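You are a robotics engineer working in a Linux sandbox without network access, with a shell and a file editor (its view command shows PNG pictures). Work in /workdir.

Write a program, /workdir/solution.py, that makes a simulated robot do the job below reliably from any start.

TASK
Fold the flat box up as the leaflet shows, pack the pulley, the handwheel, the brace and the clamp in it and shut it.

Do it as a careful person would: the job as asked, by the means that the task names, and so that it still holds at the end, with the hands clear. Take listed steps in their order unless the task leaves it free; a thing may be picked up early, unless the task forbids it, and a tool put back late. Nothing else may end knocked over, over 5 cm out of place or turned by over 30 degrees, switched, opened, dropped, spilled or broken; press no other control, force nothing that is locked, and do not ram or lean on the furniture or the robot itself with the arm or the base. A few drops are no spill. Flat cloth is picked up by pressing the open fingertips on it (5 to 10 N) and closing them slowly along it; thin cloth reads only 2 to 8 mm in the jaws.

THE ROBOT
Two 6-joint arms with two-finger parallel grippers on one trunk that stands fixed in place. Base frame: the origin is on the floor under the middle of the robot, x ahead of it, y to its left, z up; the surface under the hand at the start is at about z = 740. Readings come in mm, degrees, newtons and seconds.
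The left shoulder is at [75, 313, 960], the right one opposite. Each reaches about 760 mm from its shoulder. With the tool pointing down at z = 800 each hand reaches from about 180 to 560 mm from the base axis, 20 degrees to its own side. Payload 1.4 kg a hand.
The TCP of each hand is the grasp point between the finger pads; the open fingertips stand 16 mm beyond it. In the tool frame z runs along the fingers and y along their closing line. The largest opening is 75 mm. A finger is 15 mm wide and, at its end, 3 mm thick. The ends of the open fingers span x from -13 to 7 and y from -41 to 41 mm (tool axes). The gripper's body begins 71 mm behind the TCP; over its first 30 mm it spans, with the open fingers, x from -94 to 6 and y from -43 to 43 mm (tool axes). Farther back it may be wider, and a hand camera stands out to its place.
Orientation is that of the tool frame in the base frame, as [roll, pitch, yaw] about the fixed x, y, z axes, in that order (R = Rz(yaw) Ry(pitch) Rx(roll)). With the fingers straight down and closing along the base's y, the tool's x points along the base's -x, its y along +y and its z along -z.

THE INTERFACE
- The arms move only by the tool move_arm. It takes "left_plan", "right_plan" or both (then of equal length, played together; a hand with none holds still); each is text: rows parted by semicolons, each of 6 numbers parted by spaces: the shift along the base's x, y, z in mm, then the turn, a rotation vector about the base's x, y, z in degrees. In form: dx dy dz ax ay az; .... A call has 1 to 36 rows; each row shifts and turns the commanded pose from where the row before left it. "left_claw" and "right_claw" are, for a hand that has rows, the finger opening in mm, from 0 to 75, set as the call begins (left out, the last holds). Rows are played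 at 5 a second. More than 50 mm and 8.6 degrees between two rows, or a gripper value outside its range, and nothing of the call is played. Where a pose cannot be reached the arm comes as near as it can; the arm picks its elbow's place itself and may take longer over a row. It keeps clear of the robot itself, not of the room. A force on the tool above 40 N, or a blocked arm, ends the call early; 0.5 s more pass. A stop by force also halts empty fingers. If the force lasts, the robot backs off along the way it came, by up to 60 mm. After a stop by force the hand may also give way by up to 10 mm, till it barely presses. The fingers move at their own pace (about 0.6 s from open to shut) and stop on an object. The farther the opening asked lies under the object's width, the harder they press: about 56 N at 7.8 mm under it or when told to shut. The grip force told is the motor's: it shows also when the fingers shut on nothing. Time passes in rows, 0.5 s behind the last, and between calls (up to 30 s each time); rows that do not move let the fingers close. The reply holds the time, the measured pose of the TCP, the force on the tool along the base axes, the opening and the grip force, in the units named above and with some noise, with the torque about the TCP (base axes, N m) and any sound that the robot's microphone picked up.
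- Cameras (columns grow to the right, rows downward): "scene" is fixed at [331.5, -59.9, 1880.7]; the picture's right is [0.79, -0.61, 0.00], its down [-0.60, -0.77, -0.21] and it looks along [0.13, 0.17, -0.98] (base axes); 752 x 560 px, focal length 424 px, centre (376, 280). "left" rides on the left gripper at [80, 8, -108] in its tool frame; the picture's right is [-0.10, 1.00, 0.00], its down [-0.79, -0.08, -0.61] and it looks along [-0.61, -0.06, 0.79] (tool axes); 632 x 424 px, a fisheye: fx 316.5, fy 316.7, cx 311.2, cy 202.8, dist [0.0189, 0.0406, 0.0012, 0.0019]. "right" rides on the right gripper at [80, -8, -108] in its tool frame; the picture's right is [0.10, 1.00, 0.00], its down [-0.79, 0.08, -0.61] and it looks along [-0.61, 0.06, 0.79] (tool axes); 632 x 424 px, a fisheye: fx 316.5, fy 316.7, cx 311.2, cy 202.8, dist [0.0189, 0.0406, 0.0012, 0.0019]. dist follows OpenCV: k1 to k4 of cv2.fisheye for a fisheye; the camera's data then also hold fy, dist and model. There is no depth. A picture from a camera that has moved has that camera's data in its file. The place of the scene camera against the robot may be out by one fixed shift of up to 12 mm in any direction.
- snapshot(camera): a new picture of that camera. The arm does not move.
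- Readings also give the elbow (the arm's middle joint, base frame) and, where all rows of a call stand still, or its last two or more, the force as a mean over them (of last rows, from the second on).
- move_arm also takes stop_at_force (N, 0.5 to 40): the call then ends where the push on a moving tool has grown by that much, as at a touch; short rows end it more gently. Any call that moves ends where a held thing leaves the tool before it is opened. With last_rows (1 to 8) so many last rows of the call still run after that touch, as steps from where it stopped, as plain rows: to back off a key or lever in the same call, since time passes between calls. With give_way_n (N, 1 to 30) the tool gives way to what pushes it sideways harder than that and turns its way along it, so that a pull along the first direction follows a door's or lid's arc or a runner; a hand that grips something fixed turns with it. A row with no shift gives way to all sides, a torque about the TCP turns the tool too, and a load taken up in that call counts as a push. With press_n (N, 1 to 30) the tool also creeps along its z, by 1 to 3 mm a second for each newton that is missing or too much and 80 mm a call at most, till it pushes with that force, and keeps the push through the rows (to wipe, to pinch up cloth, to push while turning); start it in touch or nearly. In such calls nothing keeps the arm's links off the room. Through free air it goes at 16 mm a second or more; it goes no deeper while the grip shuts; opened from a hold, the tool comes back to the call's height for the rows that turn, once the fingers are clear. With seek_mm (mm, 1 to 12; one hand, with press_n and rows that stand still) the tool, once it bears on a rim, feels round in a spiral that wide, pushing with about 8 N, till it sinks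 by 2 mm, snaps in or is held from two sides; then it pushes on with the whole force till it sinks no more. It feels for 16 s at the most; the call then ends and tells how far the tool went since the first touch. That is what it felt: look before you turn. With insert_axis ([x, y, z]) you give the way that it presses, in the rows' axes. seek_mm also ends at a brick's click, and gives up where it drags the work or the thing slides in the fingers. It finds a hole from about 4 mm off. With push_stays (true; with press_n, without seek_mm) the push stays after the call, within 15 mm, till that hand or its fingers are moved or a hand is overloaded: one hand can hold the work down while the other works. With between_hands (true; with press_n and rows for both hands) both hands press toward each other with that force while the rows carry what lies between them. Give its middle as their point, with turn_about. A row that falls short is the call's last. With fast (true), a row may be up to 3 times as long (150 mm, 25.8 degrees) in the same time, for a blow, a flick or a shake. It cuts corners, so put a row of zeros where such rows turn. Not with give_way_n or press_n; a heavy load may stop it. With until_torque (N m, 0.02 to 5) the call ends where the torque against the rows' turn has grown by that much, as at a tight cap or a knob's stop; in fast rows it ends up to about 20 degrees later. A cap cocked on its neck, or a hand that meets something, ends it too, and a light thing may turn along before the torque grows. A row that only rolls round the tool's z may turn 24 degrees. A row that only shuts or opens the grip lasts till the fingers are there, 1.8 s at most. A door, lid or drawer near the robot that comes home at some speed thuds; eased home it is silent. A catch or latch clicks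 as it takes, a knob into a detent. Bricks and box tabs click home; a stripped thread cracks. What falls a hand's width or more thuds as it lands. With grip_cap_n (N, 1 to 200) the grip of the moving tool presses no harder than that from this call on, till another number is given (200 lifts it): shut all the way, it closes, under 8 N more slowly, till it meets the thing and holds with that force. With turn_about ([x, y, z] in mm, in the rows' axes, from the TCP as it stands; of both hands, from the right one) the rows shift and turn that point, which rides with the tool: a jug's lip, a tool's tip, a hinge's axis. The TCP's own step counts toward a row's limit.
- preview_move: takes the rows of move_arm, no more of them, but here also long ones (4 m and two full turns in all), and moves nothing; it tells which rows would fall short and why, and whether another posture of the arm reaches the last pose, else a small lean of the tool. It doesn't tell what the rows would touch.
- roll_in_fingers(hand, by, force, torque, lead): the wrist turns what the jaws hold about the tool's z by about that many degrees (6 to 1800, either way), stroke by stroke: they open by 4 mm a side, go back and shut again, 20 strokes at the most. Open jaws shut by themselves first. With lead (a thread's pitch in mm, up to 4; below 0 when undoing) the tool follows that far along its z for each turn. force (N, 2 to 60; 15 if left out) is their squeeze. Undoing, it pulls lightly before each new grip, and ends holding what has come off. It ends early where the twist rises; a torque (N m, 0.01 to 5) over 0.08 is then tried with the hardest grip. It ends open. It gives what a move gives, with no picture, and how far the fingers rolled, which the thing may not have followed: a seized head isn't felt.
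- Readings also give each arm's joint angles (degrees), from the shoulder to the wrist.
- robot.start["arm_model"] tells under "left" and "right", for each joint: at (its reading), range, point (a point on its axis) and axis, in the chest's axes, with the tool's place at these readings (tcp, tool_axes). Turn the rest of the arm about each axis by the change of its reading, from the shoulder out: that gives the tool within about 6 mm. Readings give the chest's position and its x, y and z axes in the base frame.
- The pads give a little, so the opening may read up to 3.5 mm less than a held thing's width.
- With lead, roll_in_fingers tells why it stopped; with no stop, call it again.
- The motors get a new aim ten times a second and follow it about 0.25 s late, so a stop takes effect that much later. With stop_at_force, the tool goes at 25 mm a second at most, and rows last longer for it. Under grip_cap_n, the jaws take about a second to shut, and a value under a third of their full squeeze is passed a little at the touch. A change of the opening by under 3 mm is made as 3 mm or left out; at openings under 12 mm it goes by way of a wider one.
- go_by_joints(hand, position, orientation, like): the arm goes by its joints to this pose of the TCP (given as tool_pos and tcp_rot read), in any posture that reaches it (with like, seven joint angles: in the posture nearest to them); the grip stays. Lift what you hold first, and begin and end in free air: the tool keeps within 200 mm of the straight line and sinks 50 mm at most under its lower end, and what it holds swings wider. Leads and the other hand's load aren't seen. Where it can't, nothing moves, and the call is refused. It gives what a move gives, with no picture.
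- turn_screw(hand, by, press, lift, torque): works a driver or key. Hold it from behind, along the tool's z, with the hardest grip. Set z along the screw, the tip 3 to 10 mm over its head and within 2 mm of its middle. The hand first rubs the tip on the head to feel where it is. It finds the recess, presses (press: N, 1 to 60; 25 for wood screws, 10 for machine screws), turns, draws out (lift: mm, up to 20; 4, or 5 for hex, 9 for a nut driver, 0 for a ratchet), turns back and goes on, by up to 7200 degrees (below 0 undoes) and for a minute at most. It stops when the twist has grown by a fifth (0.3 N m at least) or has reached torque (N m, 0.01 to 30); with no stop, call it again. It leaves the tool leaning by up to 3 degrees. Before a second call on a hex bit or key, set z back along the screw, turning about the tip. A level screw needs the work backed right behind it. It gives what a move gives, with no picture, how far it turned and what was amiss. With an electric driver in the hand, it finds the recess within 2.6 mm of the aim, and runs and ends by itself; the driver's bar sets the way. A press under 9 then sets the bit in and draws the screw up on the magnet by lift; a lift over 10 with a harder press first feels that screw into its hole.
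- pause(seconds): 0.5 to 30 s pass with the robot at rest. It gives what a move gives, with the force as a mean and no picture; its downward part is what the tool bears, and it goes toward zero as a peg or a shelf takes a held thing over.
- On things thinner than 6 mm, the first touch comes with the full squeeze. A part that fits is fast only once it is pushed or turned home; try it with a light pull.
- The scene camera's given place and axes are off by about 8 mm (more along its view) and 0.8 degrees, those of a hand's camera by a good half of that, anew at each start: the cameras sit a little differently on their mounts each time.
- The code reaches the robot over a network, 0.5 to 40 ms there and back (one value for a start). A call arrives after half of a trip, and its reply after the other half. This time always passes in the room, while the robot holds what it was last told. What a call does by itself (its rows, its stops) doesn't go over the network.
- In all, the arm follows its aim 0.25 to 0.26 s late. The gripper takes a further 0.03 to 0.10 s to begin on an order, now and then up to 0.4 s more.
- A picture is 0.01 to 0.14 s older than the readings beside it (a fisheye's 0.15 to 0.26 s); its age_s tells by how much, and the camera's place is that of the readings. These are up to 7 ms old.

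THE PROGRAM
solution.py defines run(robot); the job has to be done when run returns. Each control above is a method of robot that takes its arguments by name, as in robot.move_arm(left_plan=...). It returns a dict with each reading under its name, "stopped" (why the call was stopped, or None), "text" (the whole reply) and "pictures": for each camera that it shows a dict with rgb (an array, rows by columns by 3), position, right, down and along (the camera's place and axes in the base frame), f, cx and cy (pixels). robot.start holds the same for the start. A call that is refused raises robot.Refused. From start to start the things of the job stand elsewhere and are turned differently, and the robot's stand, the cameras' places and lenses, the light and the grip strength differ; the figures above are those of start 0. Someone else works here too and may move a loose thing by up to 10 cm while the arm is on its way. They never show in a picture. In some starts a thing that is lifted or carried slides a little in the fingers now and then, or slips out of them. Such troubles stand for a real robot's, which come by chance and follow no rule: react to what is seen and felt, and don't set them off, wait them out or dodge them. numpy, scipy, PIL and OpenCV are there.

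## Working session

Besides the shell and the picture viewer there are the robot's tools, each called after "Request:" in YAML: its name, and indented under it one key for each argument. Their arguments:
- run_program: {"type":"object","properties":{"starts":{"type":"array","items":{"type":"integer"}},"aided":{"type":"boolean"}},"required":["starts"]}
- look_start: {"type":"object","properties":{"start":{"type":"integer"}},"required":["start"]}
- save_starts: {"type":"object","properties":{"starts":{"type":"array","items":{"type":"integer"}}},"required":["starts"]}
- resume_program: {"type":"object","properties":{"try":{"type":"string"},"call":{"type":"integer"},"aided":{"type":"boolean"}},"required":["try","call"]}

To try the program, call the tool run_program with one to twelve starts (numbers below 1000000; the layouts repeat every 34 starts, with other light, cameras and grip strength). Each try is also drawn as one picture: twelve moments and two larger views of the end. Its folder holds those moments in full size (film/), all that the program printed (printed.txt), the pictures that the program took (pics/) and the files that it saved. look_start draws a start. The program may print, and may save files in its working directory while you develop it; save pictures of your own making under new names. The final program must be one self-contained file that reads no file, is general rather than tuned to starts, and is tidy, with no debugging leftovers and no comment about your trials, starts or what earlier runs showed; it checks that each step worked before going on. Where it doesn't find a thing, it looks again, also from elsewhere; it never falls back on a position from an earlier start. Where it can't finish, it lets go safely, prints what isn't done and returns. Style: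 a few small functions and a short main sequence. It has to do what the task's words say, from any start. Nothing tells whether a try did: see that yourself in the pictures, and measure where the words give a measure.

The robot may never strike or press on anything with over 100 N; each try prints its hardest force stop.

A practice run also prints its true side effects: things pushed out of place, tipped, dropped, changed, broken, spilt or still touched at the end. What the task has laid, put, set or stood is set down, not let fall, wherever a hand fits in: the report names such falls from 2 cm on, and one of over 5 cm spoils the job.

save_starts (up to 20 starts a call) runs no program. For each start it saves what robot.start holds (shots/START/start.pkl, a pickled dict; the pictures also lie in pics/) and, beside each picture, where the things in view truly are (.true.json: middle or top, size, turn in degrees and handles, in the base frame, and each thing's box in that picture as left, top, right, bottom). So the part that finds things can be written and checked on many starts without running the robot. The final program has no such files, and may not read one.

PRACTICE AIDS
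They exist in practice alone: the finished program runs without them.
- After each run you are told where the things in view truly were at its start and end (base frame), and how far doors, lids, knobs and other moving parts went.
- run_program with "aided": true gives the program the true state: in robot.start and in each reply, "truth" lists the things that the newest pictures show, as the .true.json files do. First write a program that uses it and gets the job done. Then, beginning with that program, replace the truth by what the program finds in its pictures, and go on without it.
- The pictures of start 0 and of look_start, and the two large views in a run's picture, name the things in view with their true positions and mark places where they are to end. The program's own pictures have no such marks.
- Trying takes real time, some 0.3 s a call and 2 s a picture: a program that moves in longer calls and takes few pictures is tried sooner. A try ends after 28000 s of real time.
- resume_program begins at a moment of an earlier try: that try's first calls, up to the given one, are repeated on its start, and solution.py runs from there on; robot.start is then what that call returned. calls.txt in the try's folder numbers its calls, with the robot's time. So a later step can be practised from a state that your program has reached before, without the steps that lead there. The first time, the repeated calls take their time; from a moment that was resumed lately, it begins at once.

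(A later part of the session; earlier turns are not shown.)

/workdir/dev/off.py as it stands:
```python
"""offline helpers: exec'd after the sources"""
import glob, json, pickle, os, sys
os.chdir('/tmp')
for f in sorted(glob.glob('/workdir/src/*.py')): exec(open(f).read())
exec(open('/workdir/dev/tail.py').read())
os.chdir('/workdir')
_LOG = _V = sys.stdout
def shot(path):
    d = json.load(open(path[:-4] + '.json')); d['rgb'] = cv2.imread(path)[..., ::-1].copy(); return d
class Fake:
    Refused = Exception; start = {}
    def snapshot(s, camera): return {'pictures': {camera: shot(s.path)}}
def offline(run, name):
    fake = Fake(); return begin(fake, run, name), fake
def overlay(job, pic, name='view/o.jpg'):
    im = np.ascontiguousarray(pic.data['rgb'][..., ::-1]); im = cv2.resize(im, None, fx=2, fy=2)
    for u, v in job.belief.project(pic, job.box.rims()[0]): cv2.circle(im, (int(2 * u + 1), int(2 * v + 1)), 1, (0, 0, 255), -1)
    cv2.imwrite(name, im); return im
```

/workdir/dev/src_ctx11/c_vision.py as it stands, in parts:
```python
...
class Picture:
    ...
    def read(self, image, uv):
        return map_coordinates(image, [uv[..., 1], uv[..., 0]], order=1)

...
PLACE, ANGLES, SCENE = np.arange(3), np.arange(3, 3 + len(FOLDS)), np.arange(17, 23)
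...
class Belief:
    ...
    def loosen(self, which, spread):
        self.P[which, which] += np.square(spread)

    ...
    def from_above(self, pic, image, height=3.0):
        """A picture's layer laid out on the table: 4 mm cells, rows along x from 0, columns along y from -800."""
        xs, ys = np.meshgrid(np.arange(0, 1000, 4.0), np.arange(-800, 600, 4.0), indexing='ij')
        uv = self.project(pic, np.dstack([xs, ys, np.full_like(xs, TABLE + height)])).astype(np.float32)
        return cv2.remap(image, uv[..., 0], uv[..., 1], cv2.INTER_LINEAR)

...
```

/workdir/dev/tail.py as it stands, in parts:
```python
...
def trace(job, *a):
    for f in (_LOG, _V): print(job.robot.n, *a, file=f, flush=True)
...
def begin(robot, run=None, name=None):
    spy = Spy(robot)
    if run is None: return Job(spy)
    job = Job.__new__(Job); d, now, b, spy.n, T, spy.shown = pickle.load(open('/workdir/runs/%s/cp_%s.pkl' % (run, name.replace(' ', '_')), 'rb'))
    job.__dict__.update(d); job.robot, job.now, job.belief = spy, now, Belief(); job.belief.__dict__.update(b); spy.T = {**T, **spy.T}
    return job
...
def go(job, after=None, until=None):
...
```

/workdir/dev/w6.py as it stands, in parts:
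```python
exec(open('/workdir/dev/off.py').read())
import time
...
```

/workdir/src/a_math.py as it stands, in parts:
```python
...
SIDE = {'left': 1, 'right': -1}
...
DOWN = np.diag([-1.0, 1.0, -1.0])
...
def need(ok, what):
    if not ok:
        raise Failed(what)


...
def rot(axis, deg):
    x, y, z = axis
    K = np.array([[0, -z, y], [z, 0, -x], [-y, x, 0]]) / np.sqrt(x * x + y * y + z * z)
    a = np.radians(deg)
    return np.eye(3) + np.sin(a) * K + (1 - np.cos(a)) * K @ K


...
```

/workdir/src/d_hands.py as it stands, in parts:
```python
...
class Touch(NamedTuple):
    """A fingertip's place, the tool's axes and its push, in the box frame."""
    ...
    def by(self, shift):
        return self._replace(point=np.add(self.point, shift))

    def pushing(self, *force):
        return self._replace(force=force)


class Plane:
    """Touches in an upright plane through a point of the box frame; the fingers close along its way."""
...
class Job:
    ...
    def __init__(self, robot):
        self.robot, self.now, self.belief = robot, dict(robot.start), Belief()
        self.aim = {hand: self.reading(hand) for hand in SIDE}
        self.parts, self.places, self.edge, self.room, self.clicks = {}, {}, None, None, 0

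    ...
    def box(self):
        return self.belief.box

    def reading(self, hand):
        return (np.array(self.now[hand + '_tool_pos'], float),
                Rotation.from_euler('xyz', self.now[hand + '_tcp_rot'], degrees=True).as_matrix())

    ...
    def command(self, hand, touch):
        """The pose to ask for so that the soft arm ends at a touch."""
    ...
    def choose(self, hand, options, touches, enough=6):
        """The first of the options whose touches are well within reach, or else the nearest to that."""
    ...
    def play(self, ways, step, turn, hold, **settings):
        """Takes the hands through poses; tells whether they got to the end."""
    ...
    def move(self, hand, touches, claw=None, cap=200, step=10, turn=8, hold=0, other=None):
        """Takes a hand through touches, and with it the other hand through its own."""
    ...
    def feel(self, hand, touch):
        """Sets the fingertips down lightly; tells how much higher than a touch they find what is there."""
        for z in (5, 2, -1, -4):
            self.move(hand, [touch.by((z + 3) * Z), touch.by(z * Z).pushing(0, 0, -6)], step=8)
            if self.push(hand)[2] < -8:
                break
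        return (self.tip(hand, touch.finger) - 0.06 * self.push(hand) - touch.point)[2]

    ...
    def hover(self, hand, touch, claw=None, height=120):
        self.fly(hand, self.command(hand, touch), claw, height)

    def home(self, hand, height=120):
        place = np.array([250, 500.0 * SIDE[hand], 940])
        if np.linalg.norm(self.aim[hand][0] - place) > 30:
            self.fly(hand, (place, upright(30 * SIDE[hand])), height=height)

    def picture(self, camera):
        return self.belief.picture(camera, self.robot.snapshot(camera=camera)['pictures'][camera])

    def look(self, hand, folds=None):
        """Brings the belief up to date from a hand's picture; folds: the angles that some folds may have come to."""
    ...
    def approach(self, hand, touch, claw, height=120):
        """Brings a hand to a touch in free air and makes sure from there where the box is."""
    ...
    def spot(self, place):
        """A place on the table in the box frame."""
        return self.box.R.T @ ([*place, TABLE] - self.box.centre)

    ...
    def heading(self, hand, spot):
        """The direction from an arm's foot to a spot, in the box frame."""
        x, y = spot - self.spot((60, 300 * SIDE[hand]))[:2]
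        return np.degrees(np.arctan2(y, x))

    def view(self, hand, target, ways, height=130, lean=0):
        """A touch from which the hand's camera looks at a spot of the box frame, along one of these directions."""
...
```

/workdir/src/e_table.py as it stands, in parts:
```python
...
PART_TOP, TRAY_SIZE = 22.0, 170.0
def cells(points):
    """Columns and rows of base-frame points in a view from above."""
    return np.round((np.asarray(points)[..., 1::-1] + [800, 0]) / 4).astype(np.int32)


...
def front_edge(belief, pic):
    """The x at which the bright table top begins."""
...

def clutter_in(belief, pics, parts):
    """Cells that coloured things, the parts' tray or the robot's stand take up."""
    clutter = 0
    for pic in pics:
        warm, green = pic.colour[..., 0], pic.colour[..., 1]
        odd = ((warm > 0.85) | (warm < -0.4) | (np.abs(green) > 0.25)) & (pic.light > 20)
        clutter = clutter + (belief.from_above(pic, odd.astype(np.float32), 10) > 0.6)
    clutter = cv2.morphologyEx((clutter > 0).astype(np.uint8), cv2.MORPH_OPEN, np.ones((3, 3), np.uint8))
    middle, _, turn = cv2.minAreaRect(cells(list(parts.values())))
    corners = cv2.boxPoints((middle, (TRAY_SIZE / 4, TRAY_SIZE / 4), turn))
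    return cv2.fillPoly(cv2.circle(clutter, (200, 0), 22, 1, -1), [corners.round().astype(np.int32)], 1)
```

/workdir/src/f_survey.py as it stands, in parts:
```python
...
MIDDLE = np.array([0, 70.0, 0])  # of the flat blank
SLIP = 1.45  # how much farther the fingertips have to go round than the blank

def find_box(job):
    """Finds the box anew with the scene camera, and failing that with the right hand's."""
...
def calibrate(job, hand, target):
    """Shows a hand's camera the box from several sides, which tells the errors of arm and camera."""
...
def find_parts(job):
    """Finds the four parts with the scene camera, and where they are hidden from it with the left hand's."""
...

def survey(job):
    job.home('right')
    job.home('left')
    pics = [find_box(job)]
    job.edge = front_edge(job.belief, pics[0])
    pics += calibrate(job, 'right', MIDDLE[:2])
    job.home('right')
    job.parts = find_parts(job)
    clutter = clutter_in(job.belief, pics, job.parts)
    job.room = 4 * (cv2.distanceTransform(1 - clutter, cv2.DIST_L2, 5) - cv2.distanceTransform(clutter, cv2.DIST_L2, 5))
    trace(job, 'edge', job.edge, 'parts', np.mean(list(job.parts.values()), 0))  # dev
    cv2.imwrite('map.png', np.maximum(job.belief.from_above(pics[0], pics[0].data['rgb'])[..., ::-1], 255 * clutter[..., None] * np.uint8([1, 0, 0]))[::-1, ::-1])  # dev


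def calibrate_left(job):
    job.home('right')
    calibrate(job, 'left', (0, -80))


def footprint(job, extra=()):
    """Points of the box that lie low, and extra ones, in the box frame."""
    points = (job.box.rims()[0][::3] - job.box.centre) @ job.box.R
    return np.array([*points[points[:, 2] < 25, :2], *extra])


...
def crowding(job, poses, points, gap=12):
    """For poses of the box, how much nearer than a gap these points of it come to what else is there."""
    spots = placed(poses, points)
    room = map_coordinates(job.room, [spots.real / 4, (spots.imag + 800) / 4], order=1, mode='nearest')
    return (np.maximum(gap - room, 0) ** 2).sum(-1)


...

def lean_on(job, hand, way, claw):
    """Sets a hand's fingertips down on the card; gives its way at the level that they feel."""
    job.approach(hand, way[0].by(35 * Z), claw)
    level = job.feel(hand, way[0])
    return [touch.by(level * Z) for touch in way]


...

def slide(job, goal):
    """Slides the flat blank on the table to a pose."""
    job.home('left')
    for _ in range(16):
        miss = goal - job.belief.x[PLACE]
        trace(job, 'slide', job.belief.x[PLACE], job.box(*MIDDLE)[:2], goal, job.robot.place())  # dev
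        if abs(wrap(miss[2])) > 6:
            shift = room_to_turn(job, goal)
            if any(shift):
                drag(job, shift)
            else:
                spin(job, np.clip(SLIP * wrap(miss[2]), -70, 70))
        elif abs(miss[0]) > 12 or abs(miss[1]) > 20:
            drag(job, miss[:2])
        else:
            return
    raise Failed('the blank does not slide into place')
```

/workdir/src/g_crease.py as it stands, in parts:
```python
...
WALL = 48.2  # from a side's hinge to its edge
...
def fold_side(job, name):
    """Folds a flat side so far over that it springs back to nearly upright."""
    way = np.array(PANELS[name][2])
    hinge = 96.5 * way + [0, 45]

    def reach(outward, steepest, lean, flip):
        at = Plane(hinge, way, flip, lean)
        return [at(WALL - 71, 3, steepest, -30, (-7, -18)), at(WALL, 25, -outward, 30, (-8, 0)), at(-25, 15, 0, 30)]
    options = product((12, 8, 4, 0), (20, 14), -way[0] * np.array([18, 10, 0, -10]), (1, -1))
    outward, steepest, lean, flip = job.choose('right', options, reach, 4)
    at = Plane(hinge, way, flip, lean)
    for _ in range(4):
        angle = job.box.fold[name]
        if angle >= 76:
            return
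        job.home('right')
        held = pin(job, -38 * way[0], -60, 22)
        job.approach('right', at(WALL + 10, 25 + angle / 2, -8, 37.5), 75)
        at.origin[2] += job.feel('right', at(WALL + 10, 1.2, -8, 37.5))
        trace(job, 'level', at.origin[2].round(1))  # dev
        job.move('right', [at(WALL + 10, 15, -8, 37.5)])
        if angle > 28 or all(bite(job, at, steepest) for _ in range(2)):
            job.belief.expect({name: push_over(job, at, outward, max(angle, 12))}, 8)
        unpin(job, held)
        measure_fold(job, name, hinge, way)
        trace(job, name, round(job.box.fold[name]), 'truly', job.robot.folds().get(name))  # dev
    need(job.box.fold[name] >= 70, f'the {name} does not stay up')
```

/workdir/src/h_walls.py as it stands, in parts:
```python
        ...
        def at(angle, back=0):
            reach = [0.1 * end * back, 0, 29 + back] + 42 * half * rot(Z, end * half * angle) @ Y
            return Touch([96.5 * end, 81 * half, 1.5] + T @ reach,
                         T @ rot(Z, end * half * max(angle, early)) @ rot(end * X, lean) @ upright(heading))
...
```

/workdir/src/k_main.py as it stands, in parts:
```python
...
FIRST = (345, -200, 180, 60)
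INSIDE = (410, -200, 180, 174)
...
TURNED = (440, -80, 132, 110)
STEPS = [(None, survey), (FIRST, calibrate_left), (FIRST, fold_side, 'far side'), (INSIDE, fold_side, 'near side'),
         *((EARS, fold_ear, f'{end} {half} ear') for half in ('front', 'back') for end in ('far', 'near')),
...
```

```bash
cd /workdir; cat dev/sum.py; python3 dev/sum.py 100 | cut -c1-260
```

```text
import sys, glob, re, ast
# summary of runs: python3 dev/sum.py 094 [more]
for pat in sys.argv[1:]:
  for d in sorted(glob.glob('/workdir/runs/%s*' % pat)):
    try: L = open(d + '/log.txt').read().split('\n')
    except Exception: print(d, 'no log'); continue
    last = [l for l in L if '==' in l][-1:] or ['']
    t = re.search(r't=(\d+)', last[0]); F = re.search(r'\{.*\}', last[0])
    F = ' '.join('%s=%d' % (''.join(w[0] for w in k.split()) if ' ' in k else k, v) for k, v in ast.literal_eval(F[0]).items()) if F else ''
    print(d.split('/')[-1], 'DONE' if any('ALL DONE' in l for l in L) else 'NOT DONE', t and t[1], F)
    for i, l in enumerate(L):
        if re.search('MISHAP|FAILED|STOP', l): print('    ', l[:170])
        if 'CRASH' in l: print('\n'.join(L[i:][-5:]))
100_start1 NOT DONE 1000 front=90 rim=85 inner=96 back=39 lid=11 ns=89 fs=89 fw=91 nfe=90 ffe=90 nbe=90 fbe=91
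     28 spin STOP  ["right hand out of reach, approached as far as the arm can: row 20 (row 20: the arm would meet the robot's body"]
     39 MISHAP calibrate left the box is not as expected  [ 345.2 -236.  -176.5]
     231 roll_front STOP stopped in row 3 (left hand): the held thing left the tool; the comman 
     305 bend_on_lid STOP  ["right hand out of reach, approached as far as the arm can: row 20 (row 20: the arm would meet the robot's body"]
     306 bend_on_lid STOP  ["right hand out of reach, approached as far as the arm can: row 3 (row 3: the arm would meet the robot's body; "]
     306 MISHAP fold wing near wing the right hand does not get through  [ 431.9 -167.4  133.1]
     317 bend_on_lid STOP  ["right hand out of reach, approached as far as the arm can: row 20 (row 20: the arm would meet the robot's body"]
     318 bend_on_lid STOP  ["right hand out of reach, approached as far as the arm can: row 3 (row 3: the arm would meet the robot's body; "]
     318 MISHAP fold wing near wing the right hand does not get through  [ 432.9 -166.4  133.1]
     329 bend_on_lid STOP  ["right hand out of reach, approached as far as the arm can: row 20 (row 20: the arm would meet the robot's body"]
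     330 bend_on_lid STOP  ["right hand out of reach, approached as far as the arm can: row 3 (row 3: the arm would meet the robot's body; "]
     330 MISHAP fold wing near wing the right hand does not get through  [ 434.3 -168.   133.6]
     341 bend_on_lid STOP  ["right hand out of reach, approached as far as the arm can: row 19 (row 19: the arm would meet the robot's body"]
     342 bend_on_lid STOP  ["right hand out of reach, approached as far as the arm can: row 3 (row 3: the arm would meet the robot's body; "]
     342 MISHAP fold wing near wing the right hand does not get through  [ 433.3 -168.5  133.8]
     353 bend_on_lid STOP  ["right hand out of reach, approached as far as the arm can: row 19 (row 19: the arm would meet the robot's body"]
     354 bend_on_lid STOP  ["right hand out of reach, approached as far as the arm can: row 4 (row 4: the arm would meet the robot's body; "]
     354 MISHAP fold wing near wing the right hand does not get through  [ 434.1 -168.3  133.9]
     354 FAILED the right hand does not get through
100_start2 DONE 1151 front=89 rim=86 inner=93 back=88 lid=95 flap=85 ns=90 fs=90 nw=90 fw=90 nfe=90 ffe=90 nbe=89 fbe=90
     64 bite STOP stopped in row 3 (left hand): the force on the tool passed its limit a 
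     64 MISHAP fold side far side a hand has met something  [ 346.8 -202.  -174.1]
     280 sweep_up STOP  ['right hand out of reach, approached as far as the arm can: row 24 (row 24: joint 4 at its end (1 is at the sho']
     320 bend STOP  ["right hand out of reach, approached as far as the arm can: row 3 (row 3: the arm would meet the robot's body; "]
     321 bend STOP  ["right hand out of reach, approached as far as the arm can: row 1 (row 1: the arm would meet the robot's body; "]
     372 find_part STOP  ["left hand out of reach, approached as far as the arm can: row 16 (row 16: the arm would meet the robot's body;"]
100_start29 DONE 1242 front=89 rim=86 inner=94 back=88 lid=94 flap=86 ns=90 fs=90 nw=91 fw=91 nfe=90 ffe=90 nbe=90 fbe=90
     36 spin STOP stopped in row 9 (right hand): the force on the tool passed its limit  
     36 MISHAP calibrate left a hand has met something  [ 311.7 -368.1  -12.9]
     49 spin STOP stopped in row 18 (right hand): the force on the tool passed its limit 
     49 MISHAP calibrate left a hand has met something  [ 273.6 -347.1  -45.4]
     364 bend STOP  ["right hand out of reach, approached as far as the arm can: row 4 (row 4: the arm would meet the robot's body; "]
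     365 bend STOP  ["right hand out of reach, approached as far as the arm can: row 1 (row 1: the arm would meet the robot's body; "]
100_start32 DONE 1166 front=90 rim=82 inner=97 back=88 lid=95 flap=85 ns=90 fs=90 nw=91 fw=91 nfe=90 ffe=90 nbe=90 fbe=90
     335 bend STOP  ["right hand out of reach, approached as far as the arm can: row 4 (row 4: the arm would meet the robot's body; "]
     336 bend STOP  ["right hand out of reach, approached as far as the arm can: row 1 (row 1: the arm would meet the robot's body; "]
100_start4 DONE 1228 front=89 rim=84 inner=96 back=89 lid=93 flap=87 ns=90 fs=90 nw=91 fw=91 nfe=90 ffe=90 nbe=90 fbe=90
     351 bend STOP  ["right hand out of reach, approached as far as the arm can: row 4 (row 4: the arm would meet the robot's body; "]
     352 bend STOP  ["right hand out of reach, approached as far as the arm can: row 1 (row 1: the arm would meet the robot's body; "]
100_start5 NOT DONE 415 fs=82
     107 bite STOP stopped in row 6 (right hand): the force on the tool passed its limit  
     107 MISHAP fold side near side a hand has met something  [ 400.2 -201.6  174.9]
     123 bite STOP stopped in row 7 (right hand): the force on the tool passed its limit  
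     123 MISHAP fold side near side a hand has met something  [ 399.6 -200.6  174.9]
     139 bite STOP stopped in row 7 (right hand): the force on the tool passed its limit  
     139 MISHAP fold side near side a hand has met something  [ 398.6 -199.6  174.9]
     155 bite STOP stopped in row 6 (right hand): the force on the tool passed its limit  
     155 MISHAP fold side near side a hand has met something  [ 398.2 -198.8  174.9]
     171 bite STOP stopped in row 7 (right hand): the force on the tool passed its limit  
     171 MISHAP fold side near side a hand has met something  [ 397.  -197.   175.2]
     171 FAILED a hand has met something
```

View /workdir/runs/100_start4/film.png

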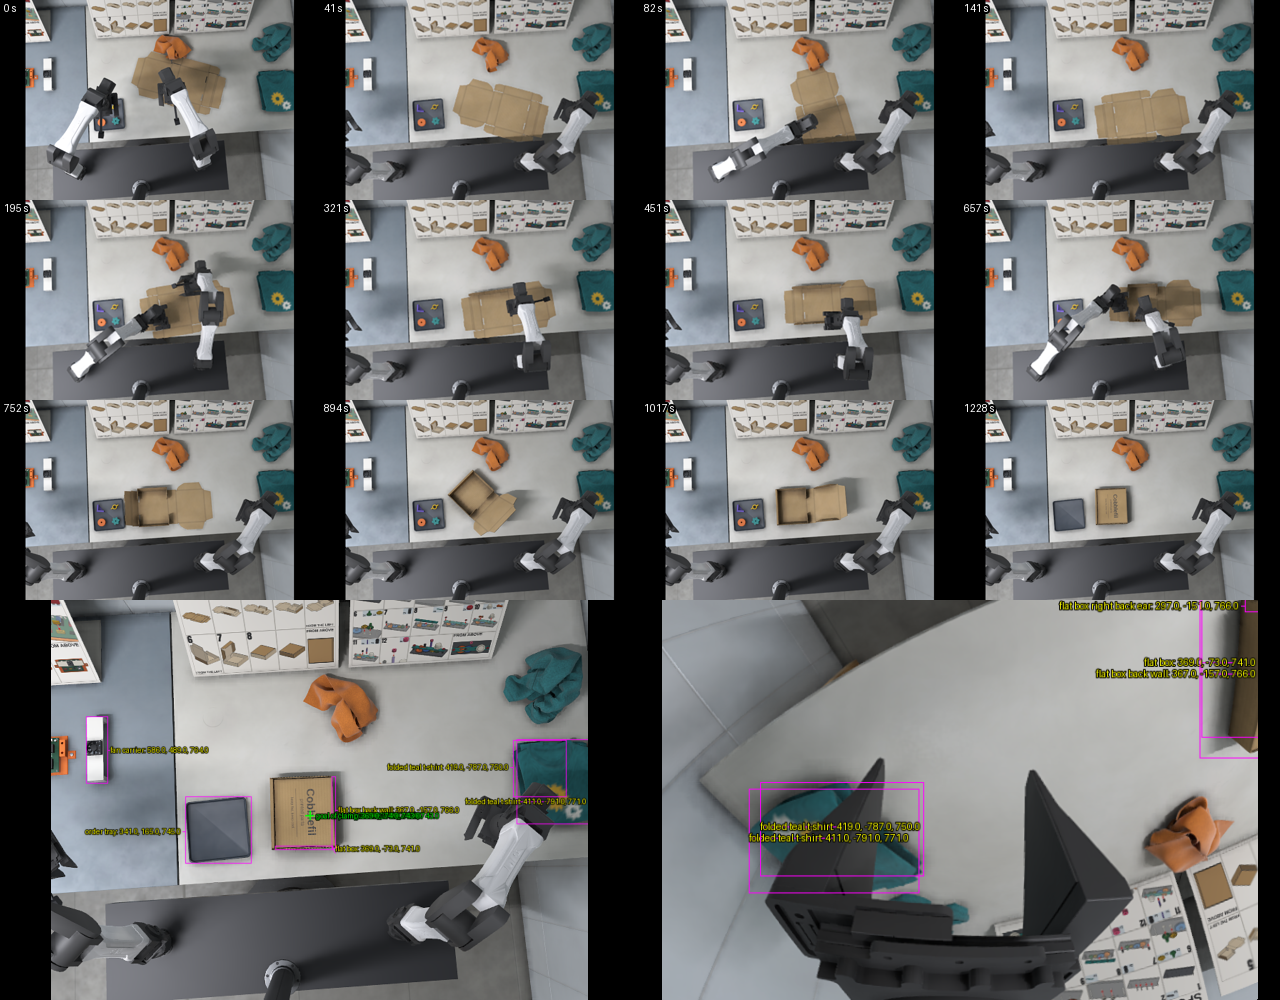

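```bash
cd /workdir; echo "--5"; awk '$1>=97 && $1<=108' runs/100_start5/moves.txt | cut -c1-220; echo "--2"; awk '$1>=52 && $1<=65' runs/100_start2/moves.txt | cut -c1-220; echo "--29"; awk '$1>=11 && $1<=50' runs/100_start29/moves.txt | cut -c1-200; grep edge runs/100_start*/log.txt
```

```text
--5
97 pin l [-36 -75  59] F [-4  2 -1] w 74.9 g 0   
98 look left 1.00/0.5 [ 407.9 -197.   175.5] err [9.3 2.  0.1] 
99 pin l [-36 -68  -4] F [ -4   2 -25] w 74.9 g 0   
100 fold_side r [118  45  29] F [ 0  0 -2] w 74.9 g 0   
101 look right 0.92/0.5 [ 408.5 -197.2  175.3] err [8.7 3.6 0.4] 
102 feel r [120  46   8] F [ 0  1 -1] w 74.9 g 0   
103 feel r [120  47   6] F [-1  1 -1] w 74.9 g 0   
104 feel r [120  47   2] F [ 0  1 -1] w 74.9 g 0   
105 feel r [119  47   1] F [ -3   0 -11] w 74.9 g 0   
105 level -4.5
106 fold_side r [118  45  14] F [1 1 2] w 74.9 g 0   
107 bite r [113  45   5] F [  3   0 -12] w 74.9 g 0 stopped in row 6 (right hand): the force on the tool passed its limit   
107 MISHAP fold side near side a hand has met something  [ 400.2 -201.6  174.9]
108 withdraw r [115  60  70] F [0 1 1] w 74.9 g 0   
--2
52 feel r [-115   47    8] F [-4  1 -6] w 74.8 g 0   
53 feel r [-116   47    8] F [-5  0 -7] w 74.8 g 0   
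54 feel r [-116   46    7] F [-6 -1 -9] w 74.8 g 0   
54 level 1.3
55 fold_side r [-118   45   20] F [4 0 1] w 75.0 g 0   
56 bite r [-111   45    2] F [ -5  -2 -22] w 74.5 g 0   
57 bite r [-112   45    1] F [  5  -3 -19] w 59.5 g 9   
58 bite r [-107   44    3] F [  8  -3 -22] w 59.2 g 14   {'far side': 8}
59 bite r [-106   44    6] F [  7  -3 -24] w 58.5 g 11   {'far side': 16}
60 bite r [-105   44    8] F [  7  -3 -22] w 57.8 g 12   {'far side': 20}
61 bite r [-104   44   11] F [  6  -6 -24] w 56.0 g 10   {'far side': 27}
62 let_go r [-123   45   20] F [-5  1 -2] w 75.0 g 0   {'far side': 7}
63 bite r [-110   44    1] F [ -6  -5 -23] w 74.5 g 0   
64 bite r [-112   41    4] F [-4  0 -2] w 62.8 g 0 stopped in row 3 (left hand): the force on the tool passed its limit a  
64 MISHAP fold side far side a hand has met something  [ 346.8 -202.  -174.1]
65 withdraw r [-114   60   67] F [0 1 2] w 74.8 g 0   
--29
11 edge 196.0 parts [355.3 135.6]
11 == survey t=22 [ 499.  -370.    -5.4] {}
11 slide [ 501.2 -369.8  354.5] [ 507.9 -300.2] [ 345 -200  180] [ 499.  -370.    -5.4]
12 lean_on r [ 0 35 38] F [-1 -1  0] w 65.9 g 0   
13 look right 0.85/0.5 [ 501.9 -370.1  354.6] err [ 2.9 -0.1 -0. ] 
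14 feel r [ 1 35  4] F [-1 -1 -3] w 65.9 g 0   {'near side': 2}
15 feel r [ 0 35  3] F [ 4  0 -6] w 65.9 g 0   
16 feel r [ 0 35  2] F [ -5  -1 -10] w 65.9 g 0   
17 drag r [-181   19   62] F [0 0 2] w 65.9 g 0   
18 drag r [-90  40 130] F [-1 -1  0] w 65.9 g 0   
19 look right 0.91/0.5 [ 343.8 -369.3  354.2] err [ 4.   0.1 -0.1] 
19 slide [ 343.8 -369.3  354.2] [ 350.9 -299.7] [ 345 -200  180] [ 339.8 -369.4   -5.7]
20 lean_on r [-1 36 39] F [0 1 0] w 65.9 g 0   
21 look right 0.95/0.5 [ 344.  -368.3  354.6] err [4.2 1.1 0.3] 
22 feel r [ 3 35  4] F [3 1 0] w 65.9 g 0   
23 feel r [ 3 35  3] F [ 2  0 -8] w 65.9 g 0   
24 feel r [ 3 35  3] F [  1  -1 -15] w 65.9 g 0   
25 drag r [-20  34  62] F [0 0 2] w 65.9 g 0   
26 drag r [-89  41 128] F [-2  0  0] w 65.9 g 0   
27 look right 0.95/0.5 [ 325.  -367.6  354.7] err [4.  0.4 0.1] 
27 slide [ 325.  -367.6  354.7] [ 331.4 -297.9] [ 345 -200  180] [ 321.  -368.    -5.4]
28 spin r [ -56 -141  186] F [ 2 -1  2] w 65.9 g 0   
28 choose spin l ['left', 35] 32
29 lean_on l [-75 166  38] F [ 3 -4 -2] w 0.0 g 42   
30 look left 0.79/0.5 [ 325.5 -367.8  354.6] err [4.5 0.3 0. ] 
31 feel l [-77 168   9] F [  3  -5 -12] w 0.0 g 42   
31 choose spin r ['right', -12] 27
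32 lean_on r [ 75 -25  37] F [ 3 -1 -1] w 0.0 g 42   
33 look right 0.95/0.5 [ 324.2 -367.8  354.3] err [ 3.2  0.2 -0.3] 
34 feel r [ 80 -26   5] F [ 3 -1 -4] w 0.0 g 42   
35 feel r [ 78 -26   5] F [-6  0 -8] w 0.0 g 42   
36 spin r [ 57 -41   6] F [ 3 -1 -2] w 0.0 g 0 stopped in row 9 (right hand): the force on the tool passed its limit   
36 spin l [-53 176  11] F [ 1  0 -1] w 0.0 g 42 stopped in row 9 (right hand): the force on the tool passed its limit   
36 MISHAP calibrate left a hand has met something  [ 311.7 -368.1  -12.9]
37 withdraw r [ 66 -43  72] F [ 1 -1  0] w 19.8 g 0   
38 withdraw l [-65 203  68] F [-2  3  1] w 19.8 g 0   
39 withdraw l [-158  864  180] F [ 0  0 -1] w 19.8 g 0   
40 withdraw r [ -56 -142  185] F [ 1 -1 -2] w 19.8 g 0   
41 slide [ 316.2 -366.8  346.7] [ 332.2 -298.7] [ 345 -200  180] [ 313.  -367.   -13.1]
41 choose spin l ['left', 35] 33
42 lean_on l [-89 155  39] F [0 1 0] w 0.0 g 42   
43 look left 0.89/0.5 [ 316.  -366.9  346.7] err [ 3.   0.1 -0.2] 
44 feel l [-90 155   8] F [  4  -5 -10] w 0.0 g 42   
44 choose spin r ['right', -12] 26
45 lean_on r [ 88 -16  39] F [ 0  0 -1] w 0.0 g 42   
46 look right 0.94/0.5 [ 316.3 -367.3  346.7] err [ 3.3 -0.3 -0.2] 
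47 feel r [ 92 -15   4] F [ 0  0 -6] w 0.0 g 42   
48 feel r [ 91 -15   4] F [  0   0 -10] w 0.0 g 42   
49 spin r [ 10 -55   6] F [-5  0 -4] w 0.0 g 0 stopped in row 18 (right hand): the force on the tool passed its limit  
49 spin l [ -1 194  10] F [-2  2 -1] w 0.0 g 42 stopped in row 18 (right hand): the force on the tool passed its limit  
49 MISHAP calibrate left a hand has met something  [ 273.6 -347.1  -45.4]
50 withdraw r [ 18 -56  72] F [-1 -1  2] w 19.8 g 0   
runs/100_start1/log.txt:11 edge 240.0 parts [432.7  54.6]
runs/100_start2/log.txt:11 edge 204.0 parts [326.1 182.5]
runs/100_start29/log.txt:11 edge 196.0 parts [355.3 135.6]
runs/100_start32/log.txt:11 edge 260.0 parts [424.8 184.2]
runs/100_start4/log.txt:11 edge 196.0 parts [337.3 163. ]
runs/100_start5/log.txt:11 edge 240.0 parts [416.6 282.1]
```

```bash
cd /workdir; grep slide runs/100_start32/log.txt; grep -h " pin l" runs/100_start*/moves.txt | awk '{print}' | grep -v "F \[ *-\?[0-9] *-\?[0-9] *-\?[0-9]\]" | sed 's/.*F/F/; s/w.*//' | tr '\n' ' '; echo; grep -h level runs/100_start*/log.txt | awk '{printf "%s ", $3}'; ls runs/100_start32/pics | head -30; python3 - <<'E'
import cv2,glob,numpy as np
fs=sorted(glob.glob('/workdir/runs/100_start32/pics/*scene.png'))[:7]
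print(fs)
ims=[cv2.imread(f)[150:520,280:700] for f in fs][:6]
cv2.imwrite('/workdir/view/a.jpg',np.vstack([np.hstack(ims[:3]),np.hstack(ims[3:6])]))
E
```

```text
11 slide [439.5 -92.  288.9] [505.7 -69.3] [ 345. -200.  180.] [429. -92. -71.]
18 slide [ 311.8 -237.9  292.8] [ 376.4 -210.8] [ 345. -200.  180.] [ 302.8 -237.8  -67.8]
25 slide [ 314.3 -264.6  293.4] [ 378.5 -236.8] [ 345. -200.  180.] [ 303.6 -264.   -67.1]
39 slide [ 297.6 -184.5  234.7] [ 354.7 -225. ] [ 345. -200.  180.] [ 292. -187. -126.]
46 slide [ 314.1 -217.3  235.9] [ 372.1 -256.5] [ 345. -200.  180.] [ 308.  -220.2 -124.7]
60 slide [ 339.4 -183.9  184.3] [ 344.7 -253.7] [ 345. -200.  180.] [ 336. -186. -176.]
101 slide [ 340.1 -187.5  183.8] [ 344.7 -257.3] [ 434. -200.  180.] [ 335.  -189.  -176.5]
108 slide [ 424.2 -195.5  182.9] [ 427.8 -265.4] [ 434. -200.  180.] [ 417.8 -197.8 -177.3]
48 choose pin l [0, 0] 66 F [ -1   3 -27]  91 choose pin l [0, 0] 39 F [  0   1 -26]  134 choose pin l [0, 0] 64 F [ -4   8 -26]  148 choose pin l [0, 0] 58 F [ -1   5 -21]  162 choose pin l [0, 0] 58 F [  0   4 -21]  176 choose pin l [0, 0] 57 F [  0   4 -20]  46 choose pin l [0, 0] 67 F [  2   1 -25]  69 choose pin l [0, 0] 64 F [ -1   2 -24]  111 choose pin l [0, 0] 56 F [  0   1 -26]  153 choose pin l [0, 0] 53 F [ -2   8 -24]  167 choose pin l [0, 0] 53 F [ -4   3 -19]  181 choose pin l [0, 0] 59 F [ -3   5 -24]  195 choose pin l [0, 0] 59 F [ -1   3 -20]  107 choose pin l [0, 0] 67 F [ -1   4 -26]  150 choose pin l [0, 0] 55 F [ -3   3 -26]  193 choose pin l [0, 0] 52 F [ -1   5 -23]  207 choose pin l [0, 0] 54 F [ -6   6 -21]  221 choose pin l [0, 0] 60 F [ -2   4 -23]  235 choose pin l [0, 0] 59 F [ -2   5 -23]  66 choose pin l [0, 0] 54 F [  0   1 -27]  109 choose pin l [0, 0] 54 F [  0  -1 -26]  153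 choose pin l [0, 0] 50 F [ -3   6 -26]  167 choose pin l [0, 0] 54 F [  0   3 -20]  181 choose pin l [0, 0] 61 F [ -2   5 -21]  195 choose pin l [0, 0] 61 F [ -1   3 -19]  71 choose pin l [0, 0] 55 F [  1  -2 -28]  94 choose pin l [0, 0] 54 F [ -1   1 -30]  137 choose pin l [0, 0] 57 F [  0   0 -27]  180 choose pin l [0, 0] 51 F [ -1   6 -27]  194 choose pin l [0, 0] 54 F [ -4   6 -22]  208 choose pin l [0, 0] 60 F [ -2   4 -22]  222 choose pin l [0, 0] 60 F [  0   2 -22]  48 choose pin l [0, 0] 58 F [  0   2 -28]  96 choose pin l [0, 0] 46 F [ -4   2 -25]  112 choose pin l [0, 0] 45 F [ -4   2 -24]  128 choose pin l [0, 0] 47 F [ -4   1 -26]  144 choose pin l [0, 0] 48 F [  0   0 -26]  160 choose pin l [0, 0] 49 F [ -2   1 -27]  
1.9 3.7 1.3 1.0 3.1 1.2 4.8 1.9 4.3 0.6 0.2 4.6 -0.8 -4.5 -4.1 -4.0 -3.8 -4.7 000_left.json
000_left.png
000_right.json
000_right.png
000_scene.json
000_scene.png
004_scene.json
004_scene.png
006_right.json
006_right.png
009_right.json
009_right.png
012_right.json
012_right.png
015_scene.json
015_scene.png
018_right.json
018_right.png
024_right.json
024_right.png
027_right.json
027_right.png
033_right.json
033_right.png
038_left.json
038_left.png
043_right.json
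043_right.png
052_scene.json
052_scene.png
['/workdir/runs/100_start32/pics/000_scene.png', '/workdir/runs/100_start32/pics/004_scene.png', '/workdir/runs/100_start32/pics/015_scene.png', '/workdir/runs/100_start32/pics/052_scene.png', '/workdir/runs/100_start32/pics/080_scene.png', '/workdir/runs/100_start32/pics/189_scene.png', '/workdir/runs/100_start32/pics/281_scene.png']
```

View /workdir/view/a.jpg

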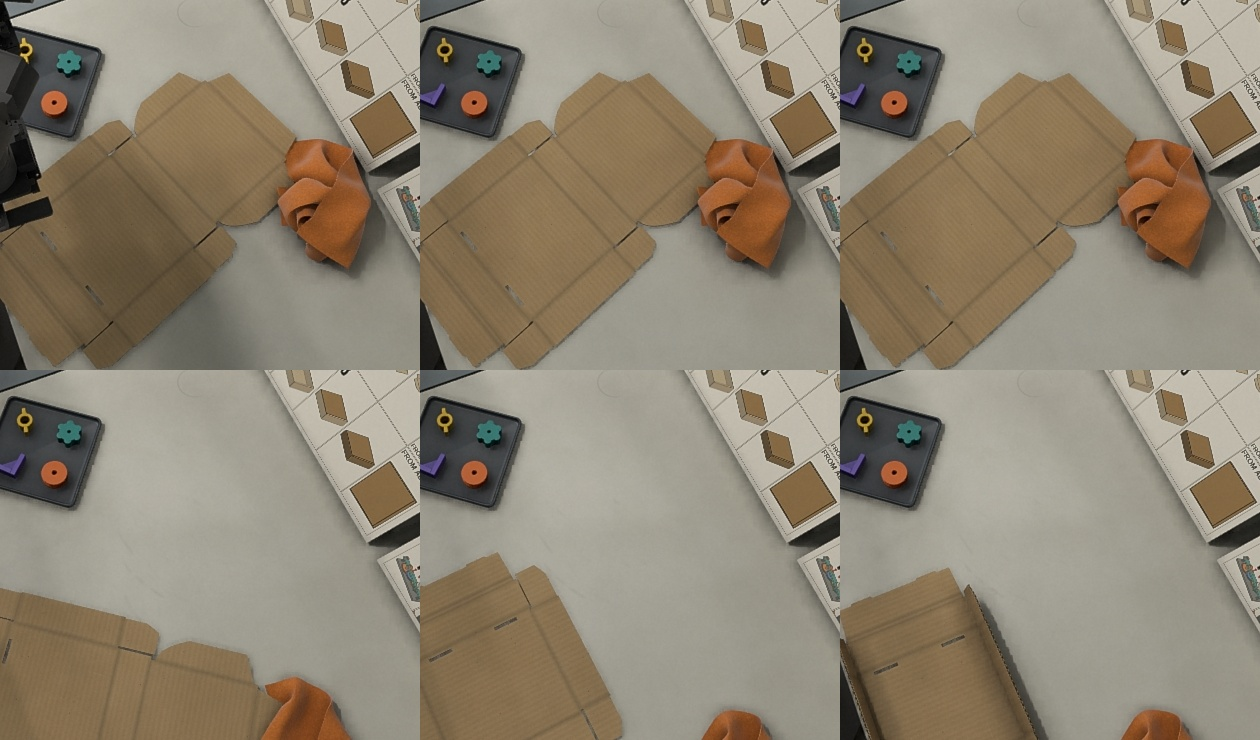

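```bash
cd /workdir; cat > dev/tops.py <<'E'
exec(open('/workdir/dev/off.py').read())
run=sys.argv[1]; job,fake=offline(run,sys.argv[2]); ims=[]
for n in sys.argv[3:]:
    f=glob.glob(f'runs/{run}/pics/{int(n):03d}_*.png')[0]; d=shot(f); pic=job.belief.picture(f.split('_')[-1][:-4],d)
    im=job.belief.from_above(pic,d['rgb'])[..., ::-1][::-1,::-1][15:215,100:320].copy(); im=cv2.resize(im,None,fx=1.5,fy=1.5)
    cv2.putText(im,n,(4,20),0,0.7,(0,255,255),2); ims.append(im)
ims+=[ims[0]*0]*(-len(ims)%4)
cv2.imwrite('view/a.jpg',np.vstack([np.hstack(ims[i:i+4]) for i in range(0,len(ims),4)]))
E
python3 dev/tops.py 100_start32 survey 4 9 18 24 27 33 43 52
```

```text
(no output)
```

View /workdir/view/a.jpg

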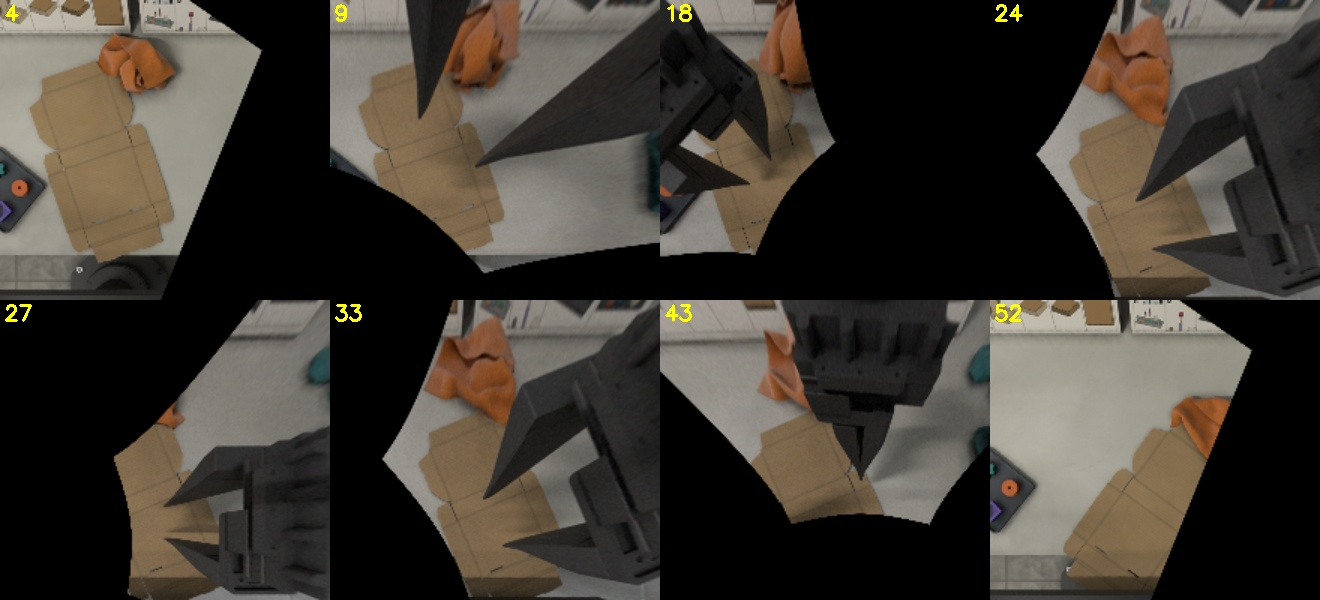

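```bash
cd /workdir; cp -r src dev/src_r100; python3 - <<'E'
p='src/e_table.py'; s=open(p).read()
a=s.index('def clutter_in')
s=s[:a]+'''def clutter_in(belief, pics, parts):
    """Cells that coloured things, the parts' tray or the robot's stand take up."""
    clutter = 0
    for pic in pics:
        warm, green = pic.colour[..., 0], pic.colour[..., 1]
        odd = ((warm > 0.85) | (warm < -0.4) | (np.abs(green) > 0.25)) & (pic.light > 20)
        clutter = clutter + (belief.from_above(pic, odd.astype(np.float32), 10) > 0.6)
    clutter = cv2.morphologyEx((clutter > 0).astype(np.uint8), cv2.MORPH_OPEN, np.ones((3, 3), np.uint8))
    middle, _, turn = cv2.minAreaRect(cells(list(parts.values())))
    corners = cv2.boxPoints((middle, (TRAY_SIZE / 4, TRAY_SIZE / 4), turn))
    return cv2.fillPoly(cv2.circle(clutter, (200, 0), 22, 1, -1), [corners.round().astype(np.int32)], 1)
'''
open(p,'w').write(s)
p='src/f_survey.py'; s=open(p).read()
a=s.index('def survey'); b=s.index('def calibrate_left')
s=s[:a]+'''def map_room(job, pics):
    """Adds what these pictures show to the map of how far each place is from the nearest thing."""
    clutter = clutter_in(job.belief, pics, job.parts)
    room = cv2.distanceTransform(1 - clutter, cv2.DIST_L2, 5) - cv2.distanceTransform(clutter, cv2.DIST_L2, 5)
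    job.room = np.minimum(job.room, 4 * room)
    cv2.imwrite('map.png', np.maximum(job.belief.from_above(pics[0], pics[0].data['rgb'])[..., ::-1], 255 * (job.room < 0)[..., None] * np.uint8([1, 0, 0]))[::-1, ::-1])  # dev


def survey(job):
    job.home('right')
    job.home('left')
    pics = [find_box(job)]
    job.edge = front_edge(job.belief, pics[0])
    pics += calibrate(job, 'right', MIDDLE[:2])
    job.home('right')
    job.parts = find_parts(job)
    map_room(job, pics)
    trace(job, 'edge', job.edge, 'parts', np.mean(list(job.parts.values()), 0))  # dev


'''+s[b:]
a=s.index('def lean_on'); b=s.index('def slide')
s=s[:a]+'''def stroke(job, ways, claw):
    """Presses the card down with the fingertips and draws it along a way, with one hand or both."""
    for hand, way in ways.items():
        job.approach(hand, way[0].by(35 * Z), claw)
    poses = {}
    for hand, way in ways.items():
        job.move(hand, [way[0].by(5 * Z)])
        steps = np.diff([touch.point for touch in way], axis=0)
        pulls = PULL * steps / np.linalg.norm(steps, axis=1, keepdims=True)
        touches = [way[0]] * 6 + [touch.pushing(*pull) for touch, pull in zip(way, [pulls[0], *pulls])] + [way[-1]]
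        poses[hand] = [job.command(hand, touch.by(5 * Z)) for touch in touches]
    job.play(poses, 10, 8, 0, press_n=PRESS, insert_axis=[0, 0, -1])
    trace(job, job.now['text'][:400].replace('\\n', ' | ') if job.now['stopped'] else '')  # dev
    need(not job.now['stopped'], 'a hand has met something')
    job.aim.update({hand: job.reading(hand) for hand in ways})
    job.play({hand: [(job.aim[hand][0] + 60 * Z, job.aim[hand][1])] for hand in ways}, 12, 8, 0)


def spin(job, turn):
    """Turns the blank about its middle, with the fingertips of the hands on either side of that."""
    def way(hand, lean):
        arc = np.linspace(-turn / 2, turn / 2, 6) + 88 - job.box.yaw
        spots = [MIDDLE + 3 * Z + 122 * SIDE[hand] * rot(Z, angle) @ X for angle in arc]
        return [Touch(spot, rot(Z, job.heading(hand, spot[:2])) @ rot(Y, -lean) @ DOWN) for spot in spots]
    job.home('right')
    stroke(job, {hand: way(*job.choose(hand, product([hand], (10, 0, 20, -12, 30, -24, 43)), way, 10)) for hand in SIDE}, 0)
    job.home('left')
    job.home('right')
    find_box(job)


def drag(job, shift):
    """Shifts the blank, with both fingertips of the right hand on its floor; gives a picture of it."""
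    shift = job.box.R.T @ [*shift, 0]

    def way(lean, angle, flip):
        touch = Plane((0, 35), (rot(Z, 90 + angle) @ shift)[:2] / np.linalg.norm(shift), flip, lean)(0, 3, 0)
        return [touch.by(k * shift) for k in (0, 0.5, 1)]
    options = product((0, 15, -15, 28, -28), (0, 30, -30, 60, -60), (1, -1))
    stroke(job, {'right': way(*job.choose('right', options, way, 12))}, 66)
    job.belief.x[PLACE] += job.box.R @ shift
    job.belief.loosen(PLACE, [8, 8, 4])
    job.hover('right', job.view('right', (0, 40), range(0, 360, 45)))
    return job.look('right')


def pull_clear(job):
    """Draws the blank straight away from anything that touches it."""
    here, points = job.belief.x[PLACE], footprint(job)

    def cost(shift):
        short = max(job.edge + 60, 280) - job.box(0, 35, 0)[0] - shift[0]
        return crowding(job, np.linspace(here, here + shift, 8), points, 50).mean() + 200 * max(short, 0)
    if crowding(job, here, points, 6):
        pic = drag(job, min((rot(Z, angle) @ X * 120 for angle in range(0, 360, 10)), key=cost)[:2])
        job.home('right')
        map_room(job, [job.picture('scene'), pic])


'''+s[b:]
s=s.replace("SLIP = 1.45","PRESS, PULL = 6, 5\nSLIP = 1.25")
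open(p,'w').write(s)
p='src/d_hands.py'; s=open(p).read()
s=s.replace("{}, {}, None, None, 0","{}, {}, None, np.inf, 0")
open(p,'w').write(s)
p='src/k_main.py'; s=open(p).read()
s=s.replace("STEPS = [(None, survey), (FIRST, calibrate_left), (FIRST, fold_side, 'far side'), (INSIDE, fold_side, 'near side'),","STEPS = [(None, survey), (None, pull_clear), (FIRST, calibrate_left),\n         (FIRST, fold_side, 'far side'), (INSIDE, fold_side, 'near side'),")
open(p,'w').write(s)
p='src/g_crease.py'; s=open(p).read()
s=s.replace("""        job.approach('right', at(WALL + 10, 25 + angle / 2, -8, 37.5), 75)
        at.origin[2] += job.feel('right', at(WALL + 10, 1.2, -8, 37.5))
""","""        job.approach('right', at(WALL + 10, 25 + angle / 2, -8, 37.5), 75)
        at.origin[2] += job.feel('right', at(WALL - 66, 4.2, 5, -37.5))
""").replace("""        job.move('right', [at(WALL + 10, 15, -8, 37.5)])
""","""        job.move('right', [at(WALL + 10, 18, -4, 37.5)])
""")
open(p,'w').write(s)
E
cat > dev/g2.py <<'E'
def run(robot):
    go(begin(robot), until='fold side near side')
E
sh dev/mk.sh dev/g2.py
```

```text
(no output)
```

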